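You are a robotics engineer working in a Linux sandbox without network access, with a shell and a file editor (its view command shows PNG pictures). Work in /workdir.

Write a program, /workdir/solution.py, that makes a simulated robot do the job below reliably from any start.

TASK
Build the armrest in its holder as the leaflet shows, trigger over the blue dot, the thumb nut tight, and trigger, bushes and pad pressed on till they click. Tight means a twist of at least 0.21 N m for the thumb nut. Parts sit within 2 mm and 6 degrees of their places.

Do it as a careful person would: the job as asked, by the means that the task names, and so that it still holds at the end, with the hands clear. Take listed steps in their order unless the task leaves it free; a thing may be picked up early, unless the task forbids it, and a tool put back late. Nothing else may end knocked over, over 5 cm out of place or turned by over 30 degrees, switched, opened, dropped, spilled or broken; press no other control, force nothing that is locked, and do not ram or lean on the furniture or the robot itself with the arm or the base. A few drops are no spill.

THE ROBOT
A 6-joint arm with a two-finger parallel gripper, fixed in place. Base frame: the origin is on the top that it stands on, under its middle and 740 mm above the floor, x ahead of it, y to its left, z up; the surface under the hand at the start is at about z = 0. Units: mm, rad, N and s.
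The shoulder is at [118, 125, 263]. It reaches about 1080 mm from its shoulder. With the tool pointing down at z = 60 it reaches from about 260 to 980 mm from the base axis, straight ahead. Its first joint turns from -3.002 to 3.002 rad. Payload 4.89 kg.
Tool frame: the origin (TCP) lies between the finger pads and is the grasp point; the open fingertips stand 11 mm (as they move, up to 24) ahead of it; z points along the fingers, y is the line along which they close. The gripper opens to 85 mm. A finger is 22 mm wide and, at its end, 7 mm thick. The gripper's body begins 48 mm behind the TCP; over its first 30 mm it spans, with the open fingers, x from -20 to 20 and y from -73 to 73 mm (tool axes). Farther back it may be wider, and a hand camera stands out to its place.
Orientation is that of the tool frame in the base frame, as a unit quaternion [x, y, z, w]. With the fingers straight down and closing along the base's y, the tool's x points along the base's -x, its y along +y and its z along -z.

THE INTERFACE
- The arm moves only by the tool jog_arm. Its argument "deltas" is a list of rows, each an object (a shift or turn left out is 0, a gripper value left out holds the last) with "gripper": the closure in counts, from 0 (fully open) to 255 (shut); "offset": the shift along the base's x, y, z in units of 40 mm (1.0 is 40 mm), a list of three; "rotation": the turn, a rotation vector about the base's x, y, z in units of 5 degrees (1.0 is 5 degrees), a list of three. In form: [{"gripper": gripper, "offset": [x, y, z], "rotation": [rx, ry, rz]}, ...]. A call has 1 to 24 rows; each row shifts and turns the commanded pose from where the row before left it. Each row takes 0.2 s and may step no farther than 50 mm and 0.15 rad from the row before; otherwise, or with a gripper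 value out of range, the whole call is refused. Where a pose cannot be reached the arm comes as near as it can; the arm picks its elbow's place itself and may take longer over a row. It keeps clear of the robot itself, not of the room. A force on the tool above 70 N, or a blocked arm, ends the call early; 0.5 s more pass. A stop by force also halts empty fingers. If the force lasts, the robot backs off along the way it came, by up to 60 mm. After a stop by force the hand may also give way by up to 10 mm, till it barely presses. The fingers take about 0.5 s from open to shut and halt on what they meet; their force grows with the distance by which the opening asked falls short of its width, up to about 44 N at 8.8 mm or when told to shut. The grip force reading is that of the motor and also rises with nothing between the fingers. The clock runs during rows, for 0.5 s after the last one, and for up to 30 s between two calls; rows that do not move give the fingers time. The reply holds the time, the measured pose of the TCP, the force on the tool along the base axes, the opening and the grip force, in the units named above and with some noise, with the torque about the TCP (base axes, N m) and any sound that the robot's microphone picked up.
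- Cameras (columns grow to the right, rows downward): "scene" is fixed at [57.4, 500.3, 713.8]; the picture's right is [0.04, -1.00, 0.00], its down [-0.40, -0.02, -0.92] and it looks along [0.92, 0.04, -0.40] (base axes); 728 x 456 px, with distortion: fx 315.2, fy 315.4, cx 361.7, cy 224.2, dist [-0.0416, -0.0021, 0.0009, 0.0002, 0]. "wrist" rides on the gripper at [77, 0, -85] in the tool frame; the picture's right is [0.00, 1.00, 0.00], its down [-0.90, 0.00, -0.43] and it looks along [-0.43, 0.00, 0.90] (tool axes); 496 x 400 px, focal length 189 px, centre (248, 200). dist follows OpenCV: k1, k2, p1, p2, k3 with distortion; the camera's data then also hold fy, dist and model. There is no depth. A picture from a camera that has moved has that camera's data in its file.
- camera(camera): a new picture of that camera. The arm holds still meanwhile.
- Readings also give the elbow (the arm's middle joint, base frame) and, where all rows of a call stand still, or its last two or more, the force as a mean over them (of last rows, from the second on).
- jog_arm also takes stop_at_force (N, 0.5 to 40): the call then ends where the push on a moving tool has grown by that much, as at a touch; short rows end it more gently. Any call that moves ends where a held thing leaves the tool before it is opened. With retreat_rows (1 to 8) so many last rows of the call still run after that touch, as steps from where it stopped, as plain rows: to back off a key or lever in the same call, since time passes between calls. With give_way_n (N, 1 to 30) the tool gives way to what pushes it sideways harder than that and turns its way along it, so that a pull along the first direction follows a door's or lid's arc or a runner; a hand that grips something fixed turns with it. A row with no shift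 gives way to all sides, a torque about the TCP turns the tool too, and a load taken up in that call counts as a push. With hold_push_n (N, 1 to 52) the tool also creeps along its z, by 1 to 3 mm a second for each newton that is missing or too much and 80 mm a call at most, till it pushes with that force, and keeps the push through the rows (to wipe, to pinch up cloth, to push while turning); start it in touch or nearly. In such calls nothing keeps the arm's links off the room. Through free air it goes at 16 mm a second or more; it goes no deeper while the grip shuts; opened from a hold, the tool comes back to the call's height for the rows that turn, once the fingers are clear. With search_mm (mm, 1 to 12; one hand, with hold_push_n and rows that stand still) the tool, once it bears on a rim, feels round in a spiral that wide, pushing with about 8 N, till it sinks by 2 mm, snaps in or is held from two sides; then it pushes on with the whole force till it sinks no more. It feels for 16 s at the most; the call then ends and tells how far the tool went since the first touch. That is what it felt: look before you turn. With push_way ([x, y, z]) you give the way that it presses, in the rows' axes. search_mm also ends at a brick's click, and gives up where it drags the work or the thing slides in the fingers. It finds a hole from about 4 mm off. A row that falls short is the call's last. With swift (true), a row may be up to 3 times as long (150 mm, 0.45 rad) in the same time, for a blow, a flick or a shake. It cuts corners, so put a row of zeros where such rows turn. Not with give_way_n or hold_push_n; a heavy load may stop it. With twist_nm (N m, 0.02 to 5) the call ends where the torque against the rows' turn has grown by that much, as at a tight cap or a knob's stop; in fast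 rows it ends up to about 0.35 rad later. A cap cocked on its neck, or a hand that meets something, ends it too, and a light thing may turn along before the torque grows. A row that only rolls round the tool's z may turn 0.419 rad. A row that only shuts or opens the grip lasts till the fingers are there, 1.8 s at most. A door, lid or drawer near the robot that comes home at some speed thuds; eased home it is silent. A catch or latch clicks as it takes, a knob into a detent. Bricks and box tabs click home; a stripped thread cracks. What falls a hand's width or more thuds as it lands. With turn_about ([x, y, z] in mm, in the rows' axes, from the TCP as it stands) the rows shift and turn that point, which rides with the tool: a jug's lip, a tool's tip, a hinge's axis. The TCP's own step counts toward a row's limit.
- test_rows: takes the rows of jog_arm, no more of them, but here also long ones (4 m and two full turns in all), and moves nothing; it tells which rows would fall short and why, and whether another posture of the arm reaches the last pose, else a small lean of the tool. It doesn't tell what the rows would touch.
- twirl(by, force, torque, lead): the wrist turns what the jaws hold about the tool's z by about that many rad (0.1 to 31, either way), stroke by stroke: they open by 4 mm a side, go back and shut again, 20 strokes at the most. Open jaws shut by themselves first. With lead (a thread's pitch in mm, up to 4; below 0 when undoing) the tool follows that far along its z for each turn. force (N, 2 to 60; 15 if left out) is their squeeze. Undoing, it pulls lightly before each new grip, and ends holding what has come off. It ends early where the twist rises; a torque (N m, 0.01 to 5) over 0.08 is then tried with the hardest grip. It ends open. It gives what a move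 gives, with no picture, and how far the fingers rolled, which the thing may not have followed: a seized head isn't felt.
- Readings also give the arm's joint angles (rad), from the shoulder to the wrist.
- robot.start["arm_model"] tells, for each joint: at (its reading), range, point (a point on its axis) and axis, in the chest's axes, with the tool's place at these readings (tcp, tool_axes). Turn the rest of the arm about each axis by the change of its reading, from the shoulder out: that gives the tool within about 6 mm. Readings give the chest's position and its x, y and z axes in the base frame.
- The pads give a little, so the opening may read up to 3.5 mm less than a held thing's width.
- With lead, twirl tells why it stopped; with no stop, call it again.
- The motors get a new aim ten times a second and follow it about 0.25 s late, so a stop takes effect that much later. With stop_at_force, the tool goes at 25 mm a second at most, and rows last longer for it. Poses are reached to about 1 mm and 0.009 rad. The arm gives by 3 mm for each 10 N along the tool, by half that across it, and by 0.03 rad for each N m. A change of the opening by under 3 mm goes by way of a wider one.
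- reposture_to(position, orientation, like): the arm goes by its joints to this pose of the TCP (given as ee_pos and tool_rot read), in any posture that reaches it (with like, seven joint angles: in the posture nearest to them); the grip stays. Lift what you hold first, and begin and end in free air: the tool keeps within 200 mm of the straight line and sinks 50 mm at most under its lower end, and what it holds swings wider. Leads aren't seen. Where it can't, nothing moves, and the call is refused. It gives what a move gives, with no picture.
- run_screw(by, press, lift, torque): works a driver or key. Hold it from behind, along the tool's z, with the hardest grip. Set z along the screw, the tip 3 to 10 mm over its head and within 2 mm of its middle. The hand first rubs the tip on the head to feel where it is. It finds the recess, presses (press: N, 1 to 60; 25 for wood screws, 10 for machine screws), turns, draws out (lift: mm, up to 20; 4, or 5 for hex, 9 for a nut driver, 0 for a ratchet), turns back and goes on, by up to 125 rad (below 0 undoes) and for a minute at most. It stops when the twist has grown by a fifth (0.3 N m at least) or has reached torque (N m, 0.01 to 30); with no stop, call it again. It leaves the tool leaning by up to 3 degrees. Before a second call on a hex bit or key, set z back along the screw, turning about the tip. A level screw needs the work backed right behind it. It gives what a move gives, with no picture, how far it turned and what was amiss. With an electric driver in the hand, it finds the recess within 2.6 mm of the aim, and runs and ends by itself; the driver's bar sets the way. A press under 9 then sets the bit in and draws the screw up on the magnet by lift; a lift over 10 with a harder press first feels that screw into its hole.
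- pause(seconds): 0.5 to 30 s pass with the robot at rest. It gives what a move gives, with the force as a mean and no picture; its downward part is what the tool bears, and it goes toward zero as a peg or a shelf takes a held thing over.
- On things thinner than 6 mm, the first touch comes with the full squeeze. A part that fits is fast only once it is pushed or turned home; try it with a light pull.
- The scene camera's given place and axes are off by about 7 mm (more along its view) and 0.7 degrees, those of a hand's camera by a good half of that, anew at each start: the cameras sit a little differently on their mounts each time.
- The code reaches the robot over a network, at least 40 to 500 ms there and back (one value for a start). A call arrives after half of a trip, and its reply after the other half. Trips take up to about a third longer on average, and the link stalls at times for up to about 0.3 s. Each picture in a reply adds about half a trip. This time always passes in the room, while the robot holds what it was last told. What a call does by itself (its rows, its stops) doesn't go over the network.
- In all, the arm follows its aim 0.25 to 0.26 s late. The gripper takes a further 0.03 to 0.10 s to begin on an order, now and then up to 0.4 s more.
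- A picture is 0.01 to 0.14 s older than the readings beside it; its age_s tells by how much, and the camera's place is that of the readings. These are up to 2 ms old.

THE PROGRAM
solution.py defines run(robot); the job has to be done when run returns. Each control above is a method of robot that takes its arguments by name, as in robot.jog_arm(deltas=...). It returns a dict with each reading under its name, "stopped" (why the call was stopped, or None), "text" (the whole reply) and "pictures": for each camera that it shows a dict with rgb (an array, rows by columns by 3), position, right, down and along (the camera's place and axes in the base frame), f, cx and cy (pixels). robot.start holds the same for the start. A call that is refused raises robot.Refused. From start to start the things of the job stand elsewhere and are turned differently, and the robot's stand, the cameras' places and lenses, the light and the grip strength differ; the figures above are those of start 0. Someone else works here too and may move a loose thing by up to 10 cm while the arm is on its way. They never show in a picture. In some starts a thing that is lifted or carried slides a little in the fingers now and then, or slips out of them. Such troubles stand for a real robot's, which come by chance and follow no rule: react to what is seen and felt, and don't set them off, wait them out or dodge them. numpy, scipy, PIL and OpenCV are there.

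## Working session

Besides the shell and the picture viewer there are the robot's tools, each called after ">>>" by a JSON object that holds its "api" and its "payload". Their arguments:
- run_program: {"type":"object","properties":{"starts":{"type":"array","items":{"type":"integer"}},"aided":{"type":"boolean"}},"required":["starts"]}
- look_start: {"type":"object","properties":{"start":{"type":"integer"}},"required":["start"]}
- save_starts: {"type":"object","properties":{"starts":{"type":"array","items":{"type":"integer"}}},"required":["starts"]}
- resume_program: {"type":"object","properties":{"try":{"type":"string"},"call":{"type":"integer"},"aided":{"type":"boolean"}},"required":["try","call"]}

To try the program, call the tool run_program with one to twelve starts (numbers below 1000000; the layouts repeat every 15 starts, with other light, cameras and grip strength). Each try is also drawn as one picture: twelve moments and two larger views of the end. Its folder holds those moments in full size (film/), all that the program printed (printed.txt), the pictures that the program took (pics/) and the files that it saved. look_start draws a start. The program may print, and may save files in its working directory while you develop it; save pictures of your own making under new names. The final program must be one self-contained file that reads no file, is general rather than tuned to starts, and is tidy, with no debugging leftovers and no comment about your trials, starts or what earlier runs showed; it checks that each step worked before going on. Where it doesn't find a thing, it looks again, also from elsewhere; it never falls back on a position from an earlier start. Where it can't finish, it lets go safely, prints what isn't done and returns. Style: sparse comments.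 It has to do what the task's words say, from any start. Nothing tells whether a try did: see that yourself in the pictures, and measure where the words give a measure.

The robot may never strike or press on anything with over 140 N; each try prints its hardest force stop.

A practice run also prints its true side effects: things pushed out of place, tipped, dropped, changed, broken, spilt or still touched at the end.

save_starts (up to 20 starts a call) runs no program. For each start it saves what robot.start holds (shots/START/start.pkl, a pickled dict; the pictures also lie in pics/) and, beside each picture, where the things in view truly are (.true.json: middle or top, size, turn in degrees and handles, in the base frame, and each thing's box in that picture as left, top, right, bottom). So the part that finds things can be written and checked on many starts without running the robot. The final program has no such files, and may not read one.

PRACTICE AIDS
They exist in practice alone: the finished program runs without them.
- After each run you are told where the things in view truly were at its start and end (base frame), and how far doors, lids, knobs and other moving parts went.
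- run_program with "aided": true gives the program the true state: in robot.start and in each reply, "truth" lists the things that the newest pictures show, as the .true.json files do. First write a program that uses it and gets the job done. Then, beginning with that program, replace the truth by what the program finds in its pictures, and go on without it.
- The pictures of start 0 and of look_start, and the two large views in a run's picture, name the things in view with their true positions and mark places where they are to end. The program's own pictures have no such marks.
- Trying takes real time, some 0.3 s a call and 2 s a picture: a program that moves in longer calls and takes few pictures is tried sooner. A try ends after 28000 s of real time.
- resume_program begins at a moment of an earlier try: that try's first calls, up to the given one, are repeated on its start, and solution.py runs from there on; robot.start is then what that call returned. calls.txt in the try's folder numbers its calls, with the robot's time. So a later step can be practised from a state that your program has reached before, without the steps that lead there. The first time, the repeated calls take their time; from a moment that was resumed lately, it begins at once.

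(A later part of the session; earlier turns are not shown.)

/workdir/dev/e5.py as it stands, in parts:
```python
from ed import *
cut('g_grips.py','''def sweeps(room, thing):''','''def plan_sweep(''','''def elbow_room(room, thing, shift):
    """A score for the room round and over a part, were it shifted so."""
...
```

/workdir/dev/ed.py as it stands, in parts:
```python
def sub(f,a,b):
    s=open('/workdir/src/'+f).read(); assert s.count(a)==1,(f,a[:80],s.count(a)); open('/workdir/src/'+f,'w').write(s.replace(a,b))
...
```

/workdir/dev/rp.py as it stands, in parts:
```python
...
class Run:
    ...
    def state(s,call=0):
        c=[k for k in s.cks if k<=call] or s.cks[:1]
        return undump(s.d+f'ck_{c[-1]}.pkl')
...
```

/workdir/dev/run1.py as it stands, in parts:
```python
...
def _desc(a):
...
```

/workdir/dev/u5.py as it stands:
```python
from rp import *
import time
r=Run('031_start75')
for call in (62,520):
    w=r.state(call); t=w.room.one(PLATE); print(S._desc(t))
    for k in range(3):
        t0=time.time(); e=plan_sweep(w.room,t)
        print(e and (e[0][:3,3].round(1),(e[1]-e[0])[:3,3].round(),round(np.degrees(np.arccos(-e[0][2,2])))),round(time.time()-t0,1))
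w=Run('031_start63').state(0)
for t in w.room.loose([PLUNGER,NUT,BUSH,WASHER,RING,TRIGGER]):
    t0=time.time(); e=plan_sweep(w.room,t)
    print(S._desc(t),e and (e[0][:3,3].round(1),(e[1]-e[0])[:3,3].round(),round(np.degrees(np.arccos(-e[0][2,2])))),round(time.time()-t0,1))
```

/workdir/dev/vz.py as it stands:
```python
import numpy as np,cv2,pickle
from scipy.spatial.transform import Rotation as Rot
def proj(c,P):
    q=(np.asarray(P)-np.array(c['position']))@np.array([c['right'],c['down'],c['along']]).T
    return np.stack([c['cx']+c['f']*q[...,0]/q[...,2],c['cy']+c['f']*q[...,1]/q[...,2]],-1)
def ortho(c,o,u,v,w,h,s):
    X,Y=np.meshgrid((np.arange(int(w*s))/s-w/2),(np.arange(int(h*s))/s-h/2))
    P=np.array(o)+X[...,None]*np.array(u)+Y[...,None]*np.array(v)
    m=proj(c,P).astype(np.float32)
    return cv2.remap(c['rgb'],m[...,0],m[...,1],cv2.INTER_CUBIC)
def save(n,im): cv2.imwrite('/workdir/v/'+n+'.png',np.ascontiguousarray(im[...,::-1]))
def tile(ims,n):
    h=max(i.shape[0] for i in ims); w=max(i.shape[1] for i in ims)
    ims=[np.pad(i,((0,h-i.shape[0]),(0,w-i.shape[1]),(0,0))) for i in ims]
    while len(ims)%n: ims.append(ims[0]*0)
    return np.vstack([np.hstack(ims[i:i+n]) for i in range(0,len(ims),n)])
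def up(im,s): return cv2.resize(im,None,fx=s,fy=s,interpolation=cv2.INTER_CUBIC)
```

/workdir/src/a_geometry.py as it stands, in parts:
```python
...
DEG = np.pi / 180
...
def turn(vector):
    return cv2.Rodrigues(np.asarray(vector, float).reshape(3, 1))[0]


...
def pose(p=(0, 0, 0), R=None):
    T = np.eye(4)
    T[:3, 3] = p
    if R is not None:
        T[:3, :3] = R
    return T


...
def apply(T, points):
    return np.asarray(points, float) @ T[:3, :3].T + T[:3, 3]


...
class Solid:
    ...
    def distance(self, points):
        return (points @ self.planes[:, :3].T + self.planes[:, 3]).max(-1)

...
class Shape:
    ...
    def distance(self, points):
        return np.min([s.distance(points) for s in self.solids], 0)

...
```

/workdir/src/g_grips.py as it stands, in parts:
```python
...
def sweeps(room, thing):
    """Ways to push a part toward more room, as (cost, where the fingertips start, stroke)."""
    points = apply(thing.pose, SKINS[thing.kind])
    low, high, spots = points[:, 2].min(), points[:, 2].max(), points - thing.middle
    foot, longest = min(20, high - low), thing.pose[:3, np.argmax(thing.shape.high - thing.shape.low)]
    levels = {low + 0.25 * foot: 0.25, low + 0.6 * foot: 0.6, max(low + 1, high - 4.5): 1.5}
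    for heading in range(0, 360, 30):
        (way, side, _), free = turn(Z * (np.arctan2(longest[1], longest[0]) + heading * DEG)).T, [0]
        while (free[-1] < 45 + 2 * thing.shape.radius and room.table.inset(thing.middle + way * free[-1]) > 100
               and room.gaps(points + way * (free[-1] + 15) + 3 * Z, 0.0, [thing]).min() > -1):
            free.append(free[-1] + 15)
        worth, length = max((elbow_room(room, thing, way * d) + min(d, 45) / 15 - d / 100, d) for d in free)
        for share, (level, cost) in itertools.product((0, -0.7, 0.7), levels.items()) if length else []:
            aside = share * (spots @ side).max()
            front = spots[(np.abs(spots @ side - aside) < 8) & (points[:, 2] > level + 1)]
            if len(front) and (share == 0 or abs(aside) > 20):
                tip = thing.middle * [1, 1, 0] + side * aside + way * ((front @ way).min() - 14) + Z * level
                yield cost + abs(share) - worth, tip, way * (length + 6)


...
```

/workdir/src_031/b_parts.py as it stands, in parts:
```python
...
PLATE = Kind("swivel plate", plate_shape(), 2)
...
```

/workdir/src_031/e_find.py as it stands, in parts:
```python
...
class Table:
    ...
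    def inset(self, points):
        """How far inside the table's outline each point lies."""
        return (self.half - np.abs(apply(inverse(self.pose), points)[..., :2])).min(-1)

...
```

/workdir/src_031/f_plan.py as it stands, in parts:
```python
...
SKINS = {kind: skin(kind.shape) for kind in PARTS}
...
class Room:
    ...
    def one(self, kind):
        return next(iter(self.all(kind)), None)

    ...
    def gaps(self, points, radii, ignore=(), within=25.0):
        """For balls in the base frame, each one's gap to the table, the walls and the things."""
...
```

```bash
cd /workdir; cat src/i_job.py
```

```text
# ---------------------------------------------------------------- the job

# Where a part goes on its base; the height over its seat at which it meets its hole or pin; the height
# from which it may be left to drop; the force that presses it home, if it clicks.
Seat = collections.namedtuple("Seat", "kind base x z entry drop press")
LEAFLET_STEPS = [
    Seat(COLUMN, HOLDER, 0, 8, 32, 0, 0),
    Seat(SLEEVE, HOLDER, 0, 57, 71, 0, 0),
    Seat(TRIGGER, SLEEVE, WINDOW_X, 53, 34, 0, 12),
    Seat(PLUNGER, SLEEVE, -PLUNGER_X, 78.3, 8.7, 5, 0),
    Seat(PLUNGER, SLEEVE, PLUNGER_X, 78.3, 8.7, 5, 0),
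    Seat(RING, SLEEVE, 0, 87, 25, 8, 0),
    Seat(PLATE, SLEEVE, 0, 91, 21, 3, 0),
    Seat(WASHER, SLEEVE, 0, 98, 14, 6, 0),
    Seat(NUT, SLEEVE, 0, 100.3, 11.7, 0, 0),
    Seat(BUSH, PLATE, -PIN_X, 7, 11, 0, 20),
    Seat(BUSH, PLATE, PIN_X, 7, 11, 0, 20),
    Seat(PAD, PLATE, 0, 7.3, 15.7, 0, 25),
]
THREAD_LENGTH, THREAD_LEAD, TIGHT = 6.4, 1.25, 0.3
WOBBLE = stiffness([1.5, 1.5, 0.2], [0.4, 0.4, 1.5])


class Job(Worker):
    def __init__(self, robot):
        super().__init__(robot)
        self.to_do, self.done = list(LEAFLET_STEPS), []
        self.goes = collections.Counter()
        self.dot_seen = self.disturbed = False

    def place_of(self, seat):
        """The pose of a part in its seat; as it will be, if its base is not built in yet."""
        base = self.room.one(seat.base)
        if seat.base is HOLDER or base and base.built_in:
            return base.pose @ pose([seat.x, 0, seat.z])
        return self.place_of(next(s for s in LEAFLET_STEPS if s.kind is seat.base)) @ pose([seat.x, 0, seat.z])

    def find_dot(self, views):
        """Turns the holder's x toward the blue dot, if the pictures show it."""
        holder = self.room.one(HOLDER)
        blue = Evidence("blue", views, [np.zeros_like(view.green) for view in views])
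        spot = at_height(circle(4, DOT_X, count=8), HOLDER_PLATE_TOP)
        ways = [holder.pose, holder.pose @ HALF_TURN]
        scores = [blue.at(apply(T, spot)).mean() for T in ways]
        covered = any(thing.distance(apply(T, spot)).min() < 10 for thing in self.room.loose([TRIGGER]) for T in ways)
        if abs(scores[0] - scores[1]) > 0.3 and not covered:
            holder.pose, self.dot_seen = ways[np.argmax(scores)], True

    def gets_shut_in(self, thing):
        """Whether the armrest, by the time that it needs this part, stands over it or bars the way to it."""
        room, kinds = self.room, [seat.kind for seat in self.to_do]
        away = norm((thing.middle - SHOULDER)[:2])
        if thing.distance(room.one(HOLDER).middle[None], 300.0)[0] > 220 and away < 810:
            return False
        earlier = self.to_do[:kinds.index(thing.kind)]
        ghosts = [Thing(seat.kind, self.place_of(seat)) for seat in earlier]
        later = room.changed(without=room.loose([seat.kind for seat in earlier]), adding=ghosts)
        above = np.concatenate([apply(thing.pose, SKINS[thing.kind]) + Z * z for z in range(10, 170, 12)])
        if any(ghost.distance(above).min() < 8 for ghost in ghosts):
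            return True
        then, now = plan_aside(later, thing), plan_aside(room, thing)
        return then is None or now is not None and then.cost > now.cost + 2.5 or away > 950 and then.cost > 6

    def clear_site(self):
        """Sets aside the parts that would be hard to get at later on."""
        room, middle = self.room, self.room.one(HOLDER).middle
        kinds = {seat.kind for seat in self.to_do} - {self.to_do[0].kind}
        for thing in sorted(room.loose(kinds), key=lambda thing: norm(thing.middle - middle)):
            for _ in range(5):
                if thing not in room.things or thing.moves > 1 or not (self.gets_shut_in(thing) and self.set_aside(thing)):
                    break

    def plan_build(self, room, thing, seat):
        lifts, twins = np.unique(np.linspace(0, seat.drop, 3)), seat.kind.twins
        goals = [shifted(T, lift * Z) for lift in lifts for T in self.place_of(seat) @ twins]
        grips = [grip for grip in GRIPS[seat.kind] if grip.exact]
        return plan_move(room, thing, grips, goals, np.repeat(0.12 * lifts, len(twins)), seat.entry + HOVER)

    def follow(self, base, views):
        """The armrest has some play in its holder: refits the base, and moves what is built with it."""
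        room, before = self.room, base.pose
        if base.kind is not HOLDER:
            fit([base], views, (4, 3, 2), WOBBLE, room.things)
            if edge_support(base, views, room.things) < 0.35:
                base.pose = before
            for thing in room.things:
                if thing.built_in and thing is not base:
                    thing.pose = base.pose @ inverse(before) @ thing.pose

    def height(self, seat):
        """How far the held part is over its seat."""
        self.check_grip()
        return self.load[0].middle[2] - apply(self.place_of(seat), seat.kind.shape.middle)[2]

    def feel_in(self, seat, target):
        """Lowers the held part to this height over its seat, feeling for the hole if it meets a rim."""
        arm, down = self.arm, [0, 0, -1]
        stop = THREAD_LENGTH * (seat.kind is NUT)
        enough = min(stop + seat.drop + 2.5, seat.entry - 2.5)
        for push in (8, 14, None):
            arm.shift(-Z * (self.height(seat) - (target or stop / 2 - 2)), step=4, stop_at_force=4)
            self.touched = True
            if enough < self.height(seat) < seat.entry - 3:
                self.check_load()
            if self.height(seat) < enough:
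                return True
            if self.height(seat) > seat.entry + 3 or push is None:
                return False
            arm.rest(2, hold_push_n=max(push, seat.press), search_mm=3, push_way=down)
            if self.height(seat) < enough:
                return True
            arm.relax()

    def insert(self, seat):
        arm, base = self.arm, self.room.one(seat.base)
        relative = inverse(self.place_of(seat)) @ self.plan.goal
        target = round((apply(relative, seat.kind.shape.middle) - seat.kind.shape.middle)[2], 1)

        def over(height):
            return shifted(self.place_of(seat) @ relative, (height - target) * Z)

        for _ in range(3):
            self.follow(base, [self.carry(over(seat.entry + HOVER))])
            arm.move(over(seat.entry + 9) @ inverse(self.load[1]), step=10, rest=1)
            self.follow(base, [self.check_load()])
            if self.holds_at(over(seat.entry + 9)):
                arm.settle(over(seat.entry + 5) @ inverse(self.load[1]))
                if self.feel_in(seat, target):
                    return
            arm.relax()
            arm.shift(Z * (seat.entry + HOVER - self.height(seat)), step=10)
        raise Setback(f"the {seat.kind.name} does not go into its place")

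    def turn_back(self, seat):
        """A part that does not catch may be the wrong way up. It is drawn off, to be turned over."""
        self.arm.relax()
        if seat.kind in TWO_FACED and self.comes_free(seat.entry + HOVER - self.height(seat)):
            thing, held = self.load
            self.gripped = held @ thing.kind.flip
            self.load = thing, self.gripped
            raise Setback(f"the {seat.kind.name} does not catch")

    def press_home(self, seat):
        """Presses the held part on, harder each time, till it has clicked."""
        arm = self.arm
        for share in (1, 1.5, 2):
            if not arm.catch:
                arm.rest(5, hold_push_n=min(50, share * seat.press), push_way=[0, 0, -1])
        if not arm.catch:
            self.turn_back(seat)
        self.let_go()
        return arm.catch == "fast"

    def tighten(self, seat):
        """Runs the held nut down its thread till it takes the full twist."""
        arm = self.arm
        if self.height(seat) < 0.8 * THREAD_LENGTH:
            self.turn_back(seat)
        self.load = None
        arm.relax()
        for _ in range(4):
            arm.twirl(by=18, force=15, torque=TIGHT, lead=THREAD_LEAD)
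            if arm.stopped:
                break
        tight = "rose to the torque" in (arm.stopped or "")
        arm.shift(35 * Z, step=12)
        return tight

    def is_at(self, thing, wanted, above=0.0):
        """Whether a part has this pose, or stands no more than so much straight above it."""
        kind = thing.kind
        off = thing.middle - apply(wanted, kind.shape.middle)
        askew = min(norm(turn_of((inverse(wanted) @ thing.pose @ twin)[:3, :3])) for twin in kind.twins)
        if kind.symmetry == 0:
            askew = min(angle_between(thing.up, side * wanted[:3, 2]) for side in (1, -1)[:1 + kind.reversible])
        slack = 2.5 if kind is PAD else 1.8
        return norm(off[:2]) < 2.5 and -slack < off[2] < above + slack and askew < 5 * DEG

    def sits(self, thing, seat):
        """Looks whether a part is in its seat, and not on the rim or half way in."""
        room = self.room
        thing.pose = self.place_of(seat)
        views = self.look_at(thing)
        self.follow(room.one(seat.base), views)
        wanted, fitted = self.place_of(seat), []
        for share in (0, 0.5, 1):
            thing.pose = shifted(wanted, share * seat.entry * Z)
            fit([thing], views, (4, 3, 2), stiffness([3, 3, 3], [1.5, 1.5, 5]), room.things)
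            fitted.append(thing.pose)
        likeliest(thing, fitted, views, room.things)
        right_way_up = thing.kind is not PLUNGER or ball_vote(thing, views, room.things) > -0.3
        return self.is_at(thing, wanted) and edge_support(thing, views, room.things) > 0.35 and right_way_up

    def fasten(self, seat):
        """Finishes a step with the part in its place, lets go, and tells whether the part felt fast."""
        if seat.kind is NUT:
            return self.tighten(seat)
        if seat.press:
            return self.press_home(seat)
        self.let_go()
        return True

    def try_step(self, seat):
        """One go at a step of the leaflet. It may only bring the part nearer."""
        room, holder, kind = self.room, self.room.one(HOLDER), seat.kind
        for lost in list(self.lost_at):
            self.seek(lost)
        if kind is SLEEVE and not self.dot_seen:
            self.find_dot(self.look_at(holder, 4))
            if not self.dot_seen:
                self.set_aside(min(room.loose(), key=lambda thing: norm(thing.middle - holder.middle)))
                return
        if kind in (COLUMN, SLEEVE, PLATE):
            self.clear_site()
        place = self.place_of(seat)
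        thing = min(room.loose([kind]) or [self.seek(kind)], key=lambda thing: norm(thing.middle - place[:3, 3]))
        if self.disturbed and self.done and self.undone(thing, seat):
            return
        views = self.study(thing)
        started = self.is_at(thing, place, THREAD_LENGTH if kind is NUT else 0)
        done = started and kind is not NUT and (self.arm.catch == "fast" or not seat.press)
        if not done:
            plan = self.plan_build(room, thing, seat)
            if plan is None:
                if not (thing.moves and self.clear_way(thing, place[:3, 3], lambda r: self.plan_build(r, thing, seat))
                        or self.set_aside(thing, views)):
                    raise Setback(f"the hand cannot get at the {kind.name}")
                return
            self.take(thing, plan, views)
            self.disturbed, self.arm.catch = True, None
            if not started:
                self.lift()
                self.insert(seat)
            elif seat.press and self.comes_free(25.0):
                self.arm.catch = None
                self.insert(seat)
            elif seat.press:
                self.arm.catch = self.arm.catch or "fast"
            fast = self.fasten(seat)
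            done = self.sits(thing, seat) and fast
        if done:
            thing.built_in, self.disturbed = True, False
            self.done.append((thing, self.to_do.pop(0)))

    def undone(self, thing, seat):
        """After a failed go at a step, looks whether that has moved the loose-fitting part before it."""
        last, before = self.done[-1]
        if before.press or before.kind is NUT or norm(thing.middle - self.place_of(seat)[:3, 3]) < 100:
            return False
        self.disturbed = False
        if not (self.sits(last, before) or self.sits(last, before)):
            last.built_in = False
            self.to_do.insert(0, self.done.pop()[1])
        return not last.built_in

    def recover(self):
        """Frees the hand after a setback: what it holds is put down in the open, or else where it is."""
        arm, room = self.arm, self.room
        arm.relax()
        if self.load:
            thing, held = self.load
            grip = copy.copy(self.plan.grip)
            grip.pose = inverse(held)
            try:
                goals, extra = resting_goals(room, thing, stances_of(thing.kind))
                costs = reach_costs(thing.kind, [grip], goals)[:, 0] + extra - 10 * goals[:, 2, 2]
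                costs = crowding_costs(room, thing, grip, goals, costs, 25.0)[0]
                self.put_down(goals[costs.argmin()])
            except Setback:
                if self.load:
                    arm.shift(-Z * arm.place[2], step=5, stop_at_force=4)
                    self.let_go()

    def build(self):
        self.find_dot(self.survey())
        while self.to_do:
            self.do_step(self.to_do[0])

    def do_step(self, seat):
        """Tries a step till it is done, or till an earlier one has to be done again."""
        trouble, troubles = f"the {seat.kind.name} does not sit right", []
        self.arm.catch = None
        while self.to_do[:1] == [seat]:
            self.goes[seat] += 1
            if self.goes[seat] > 30 or troubles.count(trouble) > (3 if self.lost_at else 7):
                raise Setback(trouble)
            try:
                self.try_step(seat)
            except (Setback, ValueError) as setback:
                trouble = str(setback)
                troubles.append(trouble)
                self.recover()


def run(robot):
    job = Job(robot)
    try:
        job.build()
        print("The armrest is built.")
    except Exception as trouble:
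        print(f"Stopped: {trouble}. Not built in:", ", ".join(seat.kind.name for seat in job.to_do))
    with contextlib.suppress(Setback):
        job.recover()
        job.rise(300)
```

```bash
cd /workdir; cat src/f_plan.py; cat src/c_arm.py
```

```text
# ---------------------------------------------------------------- planning paths and views

def spread(poses, points):
    """The points as they stand at each of the poses."""
    return points @ np.swapaxes(poses[..., :3, :3], -1, -2) + poses[..., None, :3, 3]


def skin(shape, spacing=7.0):
    """Points all over a shape."""
    points = [shape.points[::max(1, len(shape.points) // 120)]]
    for solid in shape.solids:
        low, high = solid.corners.min(0), solid.corners.max(0)
        grid = np.array(list(itertools.product(*[np.linspace(a + 0.01, b - 0.01, 2 + int((b - a) / spacing))
                                                 for a, b in zip(low, high)])))
        points.append(grid[(solid.distance(grid) <= 0) & (solid.distance(grid) > -spacing / 2)])
    return np.vstack(points)


SKINS = {kind: skin(kind.shape) for kind in PARTS}
SLIDE, HOVER = 12.0, 25.0


def backed(tools, distance):
    return tools @ pose(-Z * distance)


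def line_distance(points, a, b):
    t = np.clip(np.sum((points - a) * (b - a), -1) / np.sum((b - a) ** 2, -1), 0, 1)
    return norm(points - a - t[..., None] * (b - a))


def clear_of_itself(tools, q, width):
    """Whether the hand and the forearm keep as far from the robot's own body as it demands."""
    elbow, end, corner, _ = np.moveaxis(arm_chain(q)[1], -2, 0)[:, :, None]
    centres, radii, _ = hand_balls(width)
    some = (radii > 10) | (np.arange(len(radii)) % 7 == 0)
    hand, radii, on_camera = spread(tools, centres[some]), radii[some], centres[some, 0] > 50
    arm, thickness = (balls[..., 3:15, :] if balls.ndim > 1 else balls[3:15] for balls in arm_balls(q))
    foot, (plate, pole) = SHOULDER * [1, 1, 0.4], STAND.shape.solids
    spare = [line_distance(arm, foot, SHOULDER) - thickness - 113,
             line_distance(hand, foot, SHOULDER) - radii - 98,
             line_distance(hand, SHOULDER + corner - end, elbow + corner - end) - radii - np.where(on_camera, 88, 98),
             (line_distance(hand, elbow, end) - radii - 92)[:, on_camera],
             plate.distance(hand) - radii - 12, plate.distance(arm) - thickness - 27,
             pole.distance(arm) - thickness - 20]
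    return np.hstack(spare).min(1) > 0


class Room:
    """Everything that the robot knows to be around it."""

    def __init__(self):
        self.stand = Thing(STAND, np.eye(4))
        self.things = []
        self.walls = np.zeros((0, 4))
        self.table = None
        self.unknown_below = 0.0

    def all(self, kind):
        return [thing for thing in self.things if thing.kind is kind]

    def one(self, kind):
        return next(iter(self.all(kind)), None)

    def loose(self, kinds=PARTS):
        return [thing for thing in self.things if thing.kind in kinds and not thing.built_in]

    def changed(self, without=(), adding=()):
        room = copy.copy(self)
        room.things = [thing for thing in self.things if thing not in without] + list(adding)
        return room

    def gaps(self, points, radii, ignore=(), within=25.0):
        """For balls in the base frame, each one's gap to the table, the walls and the things."""
        flat, radii = points.reshape(-1, 3), np.broadcast_to(radii, points.shape[:-1]).ravel()
        reach = within + radii.max()
        distance = np.minimum(flat[:, 2] - self.unknown_below, reach)
        for wall in self.walls:
            distance = np.minimum(distance, flat @ wall[:3] + wall[3])
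        low, high = flat.min(0) - reach, flat.max(0) + reach
        for thing in self.things + [self.stand]:
            corners = thing.corners
            if thing not in ignore and (corners.max(0) > low).all() and (corners.min(0) < high).all():
                margin = 8.0 if thing.kind in BYSTANDERS else 0.0
                distance = np.minimum(distance, thing.distance(flat, reach + margin) - margin)
        return np.minimum(distance - radii, within).reshape(points.shape[:-1])

    def hand_gap(self, tools, width, ignore=(), within=25.0, excused=False):
        """The least gap of the hand and arm at each tool pose; far below zero if out of range and not excused."""
        q = joints_for(tools)
        result = np.full(len(tools), -100.0)
        ok = allowed(q)
        ok[ok] = clear_of_itself(tools[ok], q[ok], width)
        ok |= excused & np.isfinite(q).all(1)
        if ok.any():
            centres, radii, _ = hand_balls(width)
            big = radii > 10
            result[ok] = np.minimum.reduce([
                self.gaps(spread(tools[ok], centres[~big]), radii[~big], ignore, within).min(1),
                self.gaps(spread(tools[ok], centres[big]), radii[big], ignore, within + 3).min(1) - 3,
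                self.gaps(*arm_balls(q[ok]), ignore, within + 5).min(1) - 5])
        return result

    def gap(self, tools, width, load=None, within=25.0, excused=False):
        """The same with a held part, given as (thing, its pose in the tool frame), which may slide down."""
        if load is None:
            return self.hand_gap(tools, width, (), within, excused)
        thing, held = load
        points = spread(tools @ held, SKINS[thing.kind])
        part = self.gaps(np.hstack([points, points - SLIDE * Z]), 0.0, [thing], within).min(1)
        return np.minimum(part, self.hand_gap(tools, width, [thing], within, excused))


def joint_line(a, b):
    """Tool poses on the straight line between two sets of joint angles, a row apart."""
    tools = arm_chain(a + np.linspace(0, 1, 12)[:, None] * (b - a))[0]
    swing = max(norm(turn_of(q[:3, :3] @ p[:3, :3].T)) for p, q in zip(tools, tools[1:]))
    count = int(np.ceil(11 * max(norm(np.diff(tools[:, :3, 3], axis=0)).max() / 44, swing / 0.135, 0.01)))
    return arm_chain(a + np.linspace(0, 1, 3 * count + 1)[1:, None] * (b - a))[0]


def raised(tool, height):
    """Joint angles that put the tool at this height, drawn in toward the base as far as needed."""
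    inward = -unit((tool[:3, 3] - SHOULDER) * [1, 1, 0])
    for back in (0, 15, 40, 80, 140, -30, -80):
        q = joints_for(shifted(tool, Z * max(0, height - tool[2, 3]) + inward * back))
        if allowed(q):
            return q
    return None


def side_steps(room, tool, width, load):
    """If something overhangs the hand at this pose, the best places beside it from which it can rise."""
    above = np.array([shifted(tool, Z * z) for z in range(0, 170, 12)])
    above = above[allowed(joints_for(above))]
    if len(above) < 3 or room.gap(above[2:], width, load).min() > 7:
        return []
    found = []
    for around, length in itertools.product(range(0, 360, 45), (25, 60, 110)):
        step = turn(Z * around * DEG) @ X * length
        way = np.array([shifted(tool, t * step) for t in (0.25, 0.5, 0.75)] + list(shifted(above, step)))
        found.append((room.gap(way, width, load, 14.0).min() - length / 40, shifted(tool, step)))
    return [place for _, place in sorted(found, key=lambda entry: -entry[0])[:2]]


def routes_between(start, goal, outs, backs):
    """Lists of joint angles to pass through, the simplest first. Outs and backs are poses near the ends."""
    yield []
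    high = max(start[2, 3], goal[2, 3])
    for out, back in itertools.product(outs, backs):
        before, after = [joints_for(out)] * (out is not start), [joints_for(back)] * (back is not goal)
        for height in [high, high + 30, high + 70, max(high + 110, 250), 330, 420]:
            first, last = raised(out, height), raised(back, height)
            ways = [[first], [last], [first, last]]
            if first is not None and last is not None:
                ways += [[first, np.r_[first[:5], last[5]], last], [first, np.r_[last[:5], first[5]], last]]
            for way in ways:
                if all(q is not None and allowed(q) for q in before + way + after):
                    yield before + way + after
    middle = (joints_for(start) + joints_for(goal)) / 2
    for height, veer in itertools.product((high + 60, 330), (0, -0.4, 0.4)):
        way = [raised(outs[0], height), np.array([middle[0] + veer, 0.1, 1.9, 2, np.pi / 2, middle[5]]),
               raised(backs[0], height)]
        if all(q is not None for q in way):
            yield [joints_for(outs[0])] * (outs[0] is not start) + way + [joints_for(backs[0])] * (backs[0] is not goal)


def plan_path(room, start, goal, width, load=None):
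    """Tool poses that lead from start to goal clear of everything, or None."""
    a, b = joints_for(start), joints_for(goal)
    ends = room.gap(np.array([start, goal]), width, load, 14.0, True) - 1.5
    if not allowed(b) or ends.min() < -100:
        return None
    outs, backs = (side_steps(room, end, width, load) + [end, backed(end, 90)] for end in (start, goal))
    for margin in (14.0, 6.0, 2.0):
        for route in routes_between(start, goal, outs, backs):
            stops = [a] + route + [b]
            legs = [joint_line(p, q) for p, q in zip(stops, stops[1:]) if p is a or norm(p - q) > 1e-4]
            tools = np.concatenate(legs)
            away = norm(tools[:, None, :3, 3] - [start[:3, 3], goal[:3, 3]])
            need, near = (ends + margin / 70 * away).min(1).clip(None, margin), away.min(1) < [20, 60][not allowed(a)]
            if all((room.gap(tools[k::3], width, load, 16.0, near[k::3]) >= need[k::3]).all() for k in (1, 0, 2)):
                return [tool for leg in legs for tool in [*leg[2::3], leg[-1]]][:-1]
    return None


def camera_at(eye, target, upward, lift=0.0):
    """The tool pose that aims the camera at a point, which then shows above the picture's middle."""
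    along = unit(target - eye)
    right = unit(np.cross(along, upward))
    axes = turn(-right * lift) @ np.column_stack([right, np.cross(along, right), along])
    return pose(eye, axes) @ inverse(CAMERA_MOUNT)


def plan_views(room, tool, target, distance, count, width=WIDE, taken=()):
    """Tool poses for pictures of a point from well-spread directions, in the order to take them."""
    tools, rays, costs = [], [], []
    for height, around, extra in itertools.product((80, 62, 48, 35), range(0, 360, 30), (0, 45, 110, 200)):
        out = turn(Z * around * DEG) @ X
        ray = np.cos(height * DEG) * out + np.sin(height * DEG) * Z
        for roll in (0, 70, -70):
            tools.append(camera_at(target + ray * (distance + extra), target, turn(Z * roll * DEG) @ out, 8 * DEG))
            rays.append(ray)
            costs.append(extra / 60 + abs(height - 62) / 50 + abs(roll) / 300)
    tools, rays, costs = np.array(tools), np.array(rays), np.array(costs)
    ok = np.flatnonzero(allowed(joints_for(tools)))
    ok = ok[room.hand_gap(tools[ok], width, within=14.0) > 12] if len(ok) else ok
    tools, rays, costs = tools[ok], rays[ok], costs[ok]
    sight = target + rays[:, None] * np.arange(20, 150, 8.0)[:, None]
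    for thing in room.things if len(ok) else []:
        if thing.distance(target[None])[0] > 6:
            costs += 2.0 * (thing.distance(sight.reshape(-1, 3), 10.0).reshape(len(rays), -1).min(1) < 6)
    chosen, taken, q, joints = [], list(taken), joints_for(tool), joints_for(tools)
    for _ in range(count if len(ok) else 0):
        apart = np.min([angle_between(rays, ray) for ray in taken] + [np.full(len(rays), 50 * DEG)], 0)
        best = np.argmin(costs + 0.25 * np.abs(joints - q).max(1) - apart / (12 * DEG))
        chosen.append(tools[best])
        taken.append(rays[best])
        q = joints[best]
    return chosen


def plan_survey(room, tool, points, height, farthest, count, width, inset=-50.0):
    """Tool poses for up to so many pictures that between them show each point from several sides."""
    lattice = room.table.grid(110.0)
    tools = []
    for place, pitch, roll in itertools.product(lattice, (-20, 10, 40), range(-150, 151, 60)):
        heading = turn(Z * np.arctan2(place[1], place[0] - SHOULDER[0]))
        R = heading @ turn(-Y * pitch * DEG) @ turn(Z * roll * DEG) @ DOWN
        tools.append(pose(place + Z * height - R @ CAMERA_MOUNT[:3, 3], R))
    tools = np.array(tools)
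    tools = tools[allowed(joints_for(tools))]
    tools = tools[(room.table.inset(backed(tools, HAND_LENGTH)[:, :3, 3]) > inset)
                  & (room.table.inset(tools[:, :3, 3]) > inset)]
    tools = tools[room.hand_gap(tools, width, within=16.0) > 15]
    cameras, joints = tools @ CAMERA_MOUNT, joints_for(tools)
    rays = points - cameras[:, None, :3, 3]
    x, y, z = np.moveaxis(rays @ cameras[:, :3, :3], -1, 0)
    worth = (np.abs(x) < 1.2 * z) * (y > -0.95 * z) * (y < 0.3 * z) * np.clip(3 - 3 * norm(rays) / farthest, 0, 1)
    rays, need, chosen, q = unit(rays), np.ones(len(points)), [], joints_for(tool)
    for _ in range(count if len(tools) else 0):
        gain = worth @ need
        best = np.argmax(gain / (1 + 0.1 * np.abs(joints - q).max(1)))
        if gain[best] < 0.012 * len(points):
            break
        chosen.append(best)
        need, q = need * (1 - 0.7 * worth[best]), joints[best]
        alike = np.clip(1 - np.arccos(np.clip(np.sum(rays * rays[best], -1), -1, 1)) / (30 * DEG), 0, 1)
        worth = worth * (1 - alike * worth[best])
    ordered, q = [], joints_for(tool)
    while chosen:
        nearest = min(chosen, key=lambda k: np.abs((joints[k] - q) * [3, 3, 3, 1, 1, 1]).max())
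        chosen.remove(nearest)
        ordered.append(tools[nearest])
        q = joints[nearest]
    return ordered


# ---------------------------------------------------------------- the arm and its hand

SHOULDER = np.array([60.0, 0.0, 263.0])
UPPER_ARM, FOREARM, SIDE_STEP, WRIST_LINK, HAND_LENGTH = 425.0, 392.0, 134.0, 100.0, 242.0
JOINT_LOW = np.array([-2.3, -1.2, 0.13, -0.9, 0.35, -2.95])
JOINT_HIGH = np.array([2.3, 1.9, 2.84, 4.4, 2.79, 2.95])
DOWN = np.diag([-1.0, 1.0, -1.0])
CAMERA_MOUNT = pose([77, 0, -85], turn(Z * 90 * DEG) @ turn(-X * 25.5 * DEG))
OPENINGS = ([0, 60, 120, 170, 200, 215, 235, 255], [85.0, 65.2, 45.0, 27.9, 18.0, 13.1, 6.2, 0.0])
WIDE = 85.0


def spin(axis, angles):
    """Rotation matrices about one base axis, for an array of angles."""
    i, j = (axis + 1) % 3, (axis + 2) % 3
    R = np.zeros(np.shape(angles) + (3, 3))
    R[..., axis, axis] = 1
    R[..., i, i] = R[..., j, j] = np.cos(angles)
    R[..., j, i] = np.sin(angles)
    R[..., i, j] = -np.sin(angles)
    return R


def joints_for(T):
    """Joint angles for one or many tool poses, elbow up; NaN where out of reach."""
    R = T[..., :3, :3]
    w = T[..., :3, 3] - HAND_LENGTH * R[..., 2] - SHOULDER
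    with np.errstate(invalid="ignore"):
        reach = np.sqrt(w[..., 0] ** 2 + w[..., 1] ** 2 - SIDE_STEP ** 2)
        pan = np.arctan2(w[..., 1], w[..., 0]) - np.arctan2(SIDE_STEP, reach)
        M = spin(2, -pan) @ R
        sway = np.arcsin(np.clip(-M[..., 1, 2], -1, 1))
        pitch = np.arctan2(-M[..., 0, 2], -M[..., 2, 2])
        N = np.swapaxes(spin(1, pitch) @ spin(0, -sway) @ DOWN, -1, -2) @ M
        u, v = reach - WRIST_LINK * np.cos(pitch), w[..., 2] + WRIST_LINK * np.sin(pitch)
    elbow = np.arccos(np.clip((u * u + v * v - UPPER_ARM ** 2 - FOREARM ** 2) / (2 * UPPER_ARM * FOREARM), -1, 1))
    lift = np.arctan2(u, v) - np.arctan2(FOREARM * np.sin(elbow), UPPER_ARM + FOREARM * np.cos(elbow))
    return np.stack([pan, lift, elbow, lift + elbow - pitch, sway + np.pi / 2,
                     np.arctan2(N[..., 1, 0], N[..., 0, 0])], -1)


def allowed(q):
    pitch = q[..., 1] + q[..., 2] - q[..., 3]
    return ((q > JOINT_LOW) & (q < JOINT_HIGH)).all(-1) & (pitch > -1.6) & (pitch < 1.0)


def arm_chain(q):
    """The tool pose and the elbow, forearm end, wrist corner and wrist centre, for joint angles."""
    pan, lift, bend, wrist, sway, roll = np.moveaxis(q, -1, 0)
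    pitch, zero = lift + bend - wrist, np.zeros_like(pan)
    elbow = UPPER_ARM * np.stack([np.sin(lift), zero, np.cos(lift)], -1)
    end = elbow + FOREARM * np.stack([np.sin(lift + bend), zero, np.cos(lift + bend)], -1)
    corner = end + SIDE_STEP * Y
    centre = corner + WRIST_LINK * np.stack([np.cos(pitch), zero, -np.sin(pitch)], -1)
    base = spin(2, pan)
    places = np.stack([elbow, end, corner, centre], -2) @ np.swapaxes(base, -1, -2) + SHOULDER
    T = np.zeros(pan.shape + (4, 4))
    T[..., :3, :3] = base @ spin(1, pitch) @ spin(0, np.pi / 2 - sway) @ DOWN @ spin(2, roll)
    T[..., :3, 3] = places[..., 3, :] + HAND_LENGTH * T[..., :3, 2]
    T[..., 3, 3] = 1
    return T, places


def arm_balls(q):
    """Balls that cover the forearm and the wrist."""
    elbow, end, corner, centre = np.moveaxis(arm_chain(q)[1], -2, 0)
    centres = [elbow + (end - elbow) * t for t in np.linspace(0, 1, 9)]
    centres += [end + (corner - end) * t for t in (-0.15, 0.35, 0.7, 1.0)]
    centres += [corner + (centre - corner) * t for t in (-0.2, 0.5)] + [elbow + corner - end]
    return np.stack(centres, -2), np.array([66] + [50] * 8 + [52, 48, 48, 52] + [50, 48, 70], float)


def fingertip(width):
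    """How far the fingertips stand ahead of the TCP."""
    return np.sqrt(57.5 ** 2 - (width / 2 - 5.7) ** 2) - 33.4


def finger_joints(width):
    """The inner knuckle, the outer knuckle and the driver's end of one finger, as (y, z)."""
    tip = fingertip(width)
    swing = np.arctan2(tip + 33.4, width / 2 - 5.7) - np.arctan2(44, 37)
    driver = [30.6 + 31.5 * np.cos(swing) + 3.7 * np.sin(swing), -83.5 + 31.5 * np.sin(swing) - 3.7 * np.cos(swing)]
    return np.array([[width / 2 + 7.5, tip - 44.5], [width / 2 + 25.5, tip - 51], driver])


@functools.lru_cache(64)
def hand_balls(width):
    """Balls that cover the hand, in the tool frame, and a flag for those of the pads."""
    half, tip = width / 2, fingertip(width)
    inner, outer, driver = finger_joints(width)
    pad = [(x, half + y, tip, 0) for x in (-11, -5.5, 0, 5.5, 11) for y in (0, 7.5)]
    pad += [(x, half + 3.75, tip - z, 3.75) for x in (-7.4, -2.5, 2.5, 7.4) for z in (3.75, 9, 15, 21, 27, 34)]
    finger = [(x, half + y, tip - z, 4) for x in (-3.7, 3.7) for y, z in [(7.5, 8), (9, 15), (10, 23), (10.5, 32)]]
    for t in np.linspace(0, 1, 5):
        finger += [(x * (8 + 4.5 * min(1, 3 * t)), *(inner + t * ([13.2, -77.5] - inner)), 7) for x in (-1, 0, 1)]
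        finger += [(x, *(outer + t * (driver - outer)), 7.5) for x in (-6.5, 6.5)]
    finger += [(0, *((inner + outer) / 2), 8), (0, *((driver + [30.6, -83.5]) / 2), 12)]
    body = [(x, y, -57, 9) for x in (-8, 8) for y in (-12, 0, 12)] + [(0, y, -76, 24) for y in (-14, 14)]
    body += [(0, 0, z, 41) for z in (-112, -135)] + [(0, 0, z, 44) for z in (-165, -195, -225, -255)]
    body += [(83, 0, -95, 27), (55, 0, -112, 11)] + [(-41, y, z, 17) for y in (-14, 14) for z in (-86, -112)]
    one_side = np.array(pad + finger)
    balls = np.vstack([one_side, one_side * [1, -1, 1, 1], body])
    is_pad = np.arange(len(one_side)) < len(pad)
    return balls[:, :3], balls[:, 3], np.concatenate([is_pad, is_pad, np.zeros(len(body), bool)])


def hand_outlines(width):
    """Corner sets of the convex pieces of the hand that its camera sees."""
    half, tip = width / 2, fingertip(width)
    inner, outer, driver = finger_joints(width)

    def link(ends):
        return np.array([[s * x, y, z] for (cy, cz), x in ends for y, z in circle(6, cy, cz, 8) for s in (-1, 1)])

    pieces = [np.array(list(itertools.product((-11, 11), (half, half + 7.5), (tip - 37.5, tip)))),
              np.array([[x, half + y, tip - z] for x in (-7.5, 7.5) for y, z in [(7, 2), (11, 2), (15, 25), (7, 42)]]),
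              link([(inner, 14), (inner + 0.25 * ([13.2, -77.5] - inner), 19.5), ((13.2, -77.5), 19.5)]),
              link([(outer, 13.5), (driver, 13.5)]), link([(inner, 8), (outer, 8), (driver, 8)])]
    body = np.array([[12, -18, -48], [12, 18, -48], [12, -32, -62], [12, 32, -62], [30, -35, -85], [30, 35, -85]])
    return pieces + [p * [1, -1, 1] for p in pieces] + [body]


def counts_for(width):
    return int(round(np.interp(width, OPENINGS[1][::-1], OPENINGS[0][::-1])))


class Setback(Exception):
    """A step did not go as planned."""


class Arm:
    """Moves the robot and keeps its newest readings, in the frame of the hand camera's data.
    It also listens for a catch: a snap leaves that fast, a pop loose."""

    def __init__(self, robot):
        self.robot = robot
        self.counts = 0
        self.offsets = []
        self.offset = np.zeros(3)
        self.catch = None
        self.note(robot.start)

    def note(self, reply):
        self.reply = reply
        self.tool = pose(reply["ee_pos"] + self.offset, Rotation.from_quat(reply["tool_rot"]).as_matrix())
        self.force, self.torque = np.array(reply.get("mean force", reply["ft_force"])), np.array(reply["torque"])
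        self.width = reply["width"]
        self.stopped = reply["stopped"] or ("out of reach" if "out of reach" in reply["text"] else None)

    def call(self, control, **arguments):
        try:
            reply = getattr(self.robot, control)(**arguments)
        except self.robot.Refused as refusal:
            raise Setback(f"{control} was refused: {refusal}") from refusal
        heard = reply["text"].partition("heard:")[2].partition("\n")[0]
        for sound in re.findall("snap|click|pop", heard):
            self.catch = "loose" if sound == "pop" else "fast"
        return reply

    @property
    def place(self):
        return self.tool[:3, 3]

    @property
    def joints(self):
        return joints_for(self.tool)

    def picture(self):
        picture = self.call("camera", camera="wrist")["pictures"]["wrist"]
        stated = np.array(picture["position"]) - self.tool[:3, :3] @ CAMERA_MOUNT[:3, 3]
        self.offsets.append(stated - self.reply["ee_pos"])
        self.offset = np.median(self.offsets, 0)
        self.tool[:3, 3] = self.reply["ee_pos"] + self.offset
        return picture

    def row(self, shift=(0, 0, 0), rotation=(0, 0, 0)):
        return {"gripper": self.counts, "offset": [float(v) / 40 for v in shift],
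                "rotation": [float(v) / (5 * DEG) for v in rotation]}

    def rows_through(self, poses, step=45.0, angle=0.14):
        rows = []
        for a, b in zip([self.tool] + list(poses), poses):
            shift, rotation = b[:3, 3] - a[:3, 3], turn_of(b[:3, :3] @ a[:3, :3].T)
            count = int(np.ceil(max(norm(shift) / step, norm(rotation) / angle, 1e-3)))
            rows += [self.row(shift / count, rotation / count)] * count
        return rows

    def run(self, rows, **options):
        """Runs the rows and tells whether all of them ran."""
        for i in range(0, len(rows), 24):
            self.note(self.call("jog_arm", deltas=rows[i:i + 24], **options))
            if self.stopped:
                return False
        return True

    def move(self, goal, step=45.0, rest=0, **options):
        return self.run(self.rows_through([goal], step) + [self.row()] * rest, **options)

    def shift(self, offset, step=45.0, rest=0, **options):
        return self.move(shifted(self.tool, offset), step, rest, **options)

    def rest(self, rows=3, **options):
        return self.run([self.row()] * rows, **options)

    def settle(self, goal):
        """Creeps up to a pose. Each move ends a little at random, so later steps are damped more."""
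        for gain in (1.0, 0.5, 0.35):
            shift, rotation = goal[:3, 3] - self.place, turn_of(goal[:3, :3] @ self.tool[:3, :3].T)
            gain = 1.0 if norm(shift) > 2.5 else gain
            self.move(turned(shifted(self.tool, gain * shift), gain * rotation, self.place + gain * shift), 10, gain == 1)

    def relax(self):
        """Gives way till nothing presses on the tool."""
        for _ in range(3):
            push = np.where(np.abs(self.force) > [1.5, 1.5, 2.5], self.force, 0) * [0.15, 0.15, 0.33]
            push[2] = max(push[2], 0)
            if not push.any():
                break
            self.run([self.row(push), self.row(), self.row()])

    def twirl(self, **options):
        self.note(self.call("twirl", **options))
        self.counts = counts_for(self.width)

    def open_to(self, width):
        self.counts = counts_for(width)
        self.rest(1)
```

```bash
cd /workdir/dev; cat > u6.py <<'E'
from rp import *
r=Run('031_start75')
w=r.state(520); t=w.room.one(PLATE); room=w.room; print(S._desc(t))
points = apply(t.pose, SKINS[t.kind])
print('start gap',room.gaps(points+3*Z,0.0,[t]).min())
for o in room.things:
    if o is not t:
        d=o.distance(points+3*Z,60.).min()
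        if d<50: print(S._desc(o),round(d,1))
longest=t.pose[:3,0]
for h in range(0,360,30):
    way=(turn(Z*(np.arctan2(longest[1],longest[0])+h*DEG)).T)[0]
    print(h,way.round(2),[round(room.gaps(points+way*d+3*Z,0.0,[t]).min(),1) for d in range(15,150,15)], round(float(room.table.inset(t.middle+way*30))))
print(len(list(sweeps(room,t))))
E
python3 u6.py
```

```text
<swivel plate [621.86, -95.03, -0.2] up[-0.0, -0.0]+ yaw-175.3>
start gap -2.6856254629242784
<parts board [600.82, 38.62, 0.0] up[-0.0, 0.0]+ yaw-175.8> -2.7
<leaflet [789.51, -229.06, 0.0] up[-0.0, 0.0]+ yaw-179.7> 12.8
<pad bush [499.28, -81.99, 11.8] up[-0.0, 0.0]+ yaw110.1> 41.1
0 [-1.   -0.08  0.  ] [np.float64(-2.6), np.float64(-2.4), np.float64(-2.3), np.float64(-2.2), np.float64(-2.1), np.float64(-2.0), np.float64(-1.8), np.float64(-1.7), np.float64(-1.6)] 248
30 [-0.82 -0.57  0.  ] [np.float64(-1.5), np.float64(-7.5), np.float64(-11.0), np.float64(-16.7), np.float64(-17.8), np.float64(-17.8), np.float64(-17.8), np.float64(-17.8), np.float64(-6.2)] 233
60 [-0.43 -0.9   0.  ] [np.float64(-5.9), np.float64(-13.3), np.float64(-17.8), np.float64(-17.8), np.float64(-24.0), np.float64(-28.4), np.float64(-28.4), np.float64(-28.4), np.float64(-28.4)] 223
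90 [ 0.08 -1.    0.  ] [np.float64(-7.6), np.float64(-16.7), np.float64(-17.8), np.float64(-19.2), np.float64(-28.4), np.float64(-28.4), np.float64(-28.4), np.float64(-28.4), np.float64(-28.4)] 221
120 [ 0.57 -0.82  0.  ] [np.float64(-6.0), np.float64(-13.1), np.float64(-17.8), np.float64(-18.3), np.float64(-25.1), np.float64(-28.4), np.float64(-28.4), np.float64(-28.4), np.float64(-28.4)] 226
150 [ 0.9  -0.43  0.  ] [np.float64(-1.5), np.float64(-7.2), np.float64(-11.0), np.float64(-15.1), np.float64(-17.8), np.float64(-17.8), np.float64(-17.8), np.float64(-19.1), np.float64(-23.1)] 238
180 [1.   0.08 0.  ] [np.float64(-2.8), np.float64(-2.9), np.float64(-3.1), np.float64(-2.3), np.float64(-2.3), np.float64(-2.4), np.float64(-2.5), np.float64(-2.6), np.float64(-2.7)] 253
210 [0.82 0.57 0.  ] [np.float64(-4.0), np.float64(-4.0), np.float64(-4.0), np.float64(-3.4), np.float64(-3.4), np.float64(-4.7), np.float64(-3.4), np.float64(-3.4), np.float64(-3.4)] 268
240 [0.43 0.9  0.  ] [np.float64(-4.0), np.float64(-4.0), np.float64(-4.0), np.float64(-4.0), np.float64(-4.0), np.float64(-4.0), np.float64(-3.4), np.float64(-3.4), np.float64(-3.4)] 278
270 [-0.08  1.    0.  ] [np.float64(-4.0), np.float64(-4.0), np.float64(-4.8), np.float64(-4.7), np.float64(-4.1), np.float64(-4.0), np.float64(-4.0), np.float64(-4.0), np.float64(-4.0)] 280
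300 [-0.57  0.82  0.  ] [np.float64(-4.0), np.float64(-4.0), np.float64(-4.3), np.float64(-4.0), np.float64(-4.0), np.float64(-4.0), np.float64(-4.0), np.float64(-4.0), np.float64(-4.0)] 275
330 [-0.9   0.43  0.  ] [np.float64(-4.0), np.float64(-4.0), np.float64(-4.0), np.float64(-4.0), np.float64(-4.0), np.float64(-4.0), np.float64(-4.0), np.float64(-4.6), np.float64(-4.0)] 263
0
```

```bash
cd /workdir/dev; python3 - <<'E'
from ed import *
sub('g_grips.py','''    levels = {low + 0.25 * foot: 0.25, low + 0.6 * foot: 0.6, max(low + 1, high - 4.5): 1.5}
''','''    levels = {low + 0.25 * foot: 0.25, low + 0.6 * foot: 0.6, max(low + 1, high - 4.5): 1.5}
    least = np.clip(room.gaps(points + 3 * Z, 0.0, [thing]).min() - 1, -3.5, -1)
''')
sub('g_grips.py','''0.0, [thing]).min() > -1):
            free.append''','''0.0, [thing]).min() > least):
            free.append''')
E
./mkd.sh; python3 u5.py; grep -n "BYSTANDERS\b\|^BOARDS\|^STRAYS" ../src/b_parts.py
```

```text
<swivel plate [723.34, -75.21, 8.5] up[1.5, -22.7]+ yaw-175.6>
(array([644.8, -84.8,  35.5]), array([81.,  6.,  0.]), 0) 0.7
(array([644.8, -84.8,  35.5]), array([81.,  6.,  0.]), 0) 0.8
(array([644.8, -84.8,  35.5]), array([81.,  6.,  0.]), 0) 0.7
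<swivel plate [621.86, -95.03, -0.2] up[-0.0, -0.0]+ yaw-175.3>
(array([ 543.1, -101.5,   28.2]), array([200.,  16.,   0.]), 0) 0.2
(array([ 543.1, -101.5,   28.2]), array([200.,  16.,   0.]), 0) 0.2
(array([ 543.1, -101.5,   28.2]), array([200.,  16.,   0.]), 0) 0.2
<glide ring [327.33, -139.0, 23.8] up[0.0, -0.0]+ yaw44.2> None 1.5
<pad bush [393.29, -269.33, 11.8] up[-0.0, -0.0]+ yaw57.6> (array([ 422.2, -270.5,   39.6]), array([-51.,   2.,   0.]), 0) 0.4
<pad bush [211.45, -125.3, -0.2] up[0.0, 0.0]+ yaw61.3> (array([ 219.2, -161.3,   29.4]), array([-1., 51.,  0.]), 25) 0.2
<thumb nut [562.4, -145.38, 11.8] up[-0.0, 0.0]+ yaw31.9> (array([ 549.2, -170.1,   42.8]), array([45., 85.,  0.]), 0) 0.4
<trigger [572.75, 259.21, -0.3] up[-0.0, 0.0]+ yaw99.5> (array([599.6, 257.5,  35.8]), array([-111.,    7.,    0.]), 0) 0.3
<ball plunger [490.26, 95.85, 7.7] up[-0.0, -0.0]+ yaw38.0> (array([491.3,  70.6,  36.7]), array([-33.,  74.,   0.]), 25) 0.3
<ball plunger [545.82, 99.49, 7.7] up[-0.0, -0.0]+ yaw-129.1> None 0.2
<washer [513.96, -81.73, 24.27] up[0.8, -0.2]+ yaw27.0> None 1.8
146:BOARDS = [PARTS_BOARD, SLEEVE_BOARD]
150:STRAYS = [TIN, CARTON]
151:BYSTANDERS = [LEAFLET] + STRAYS
```

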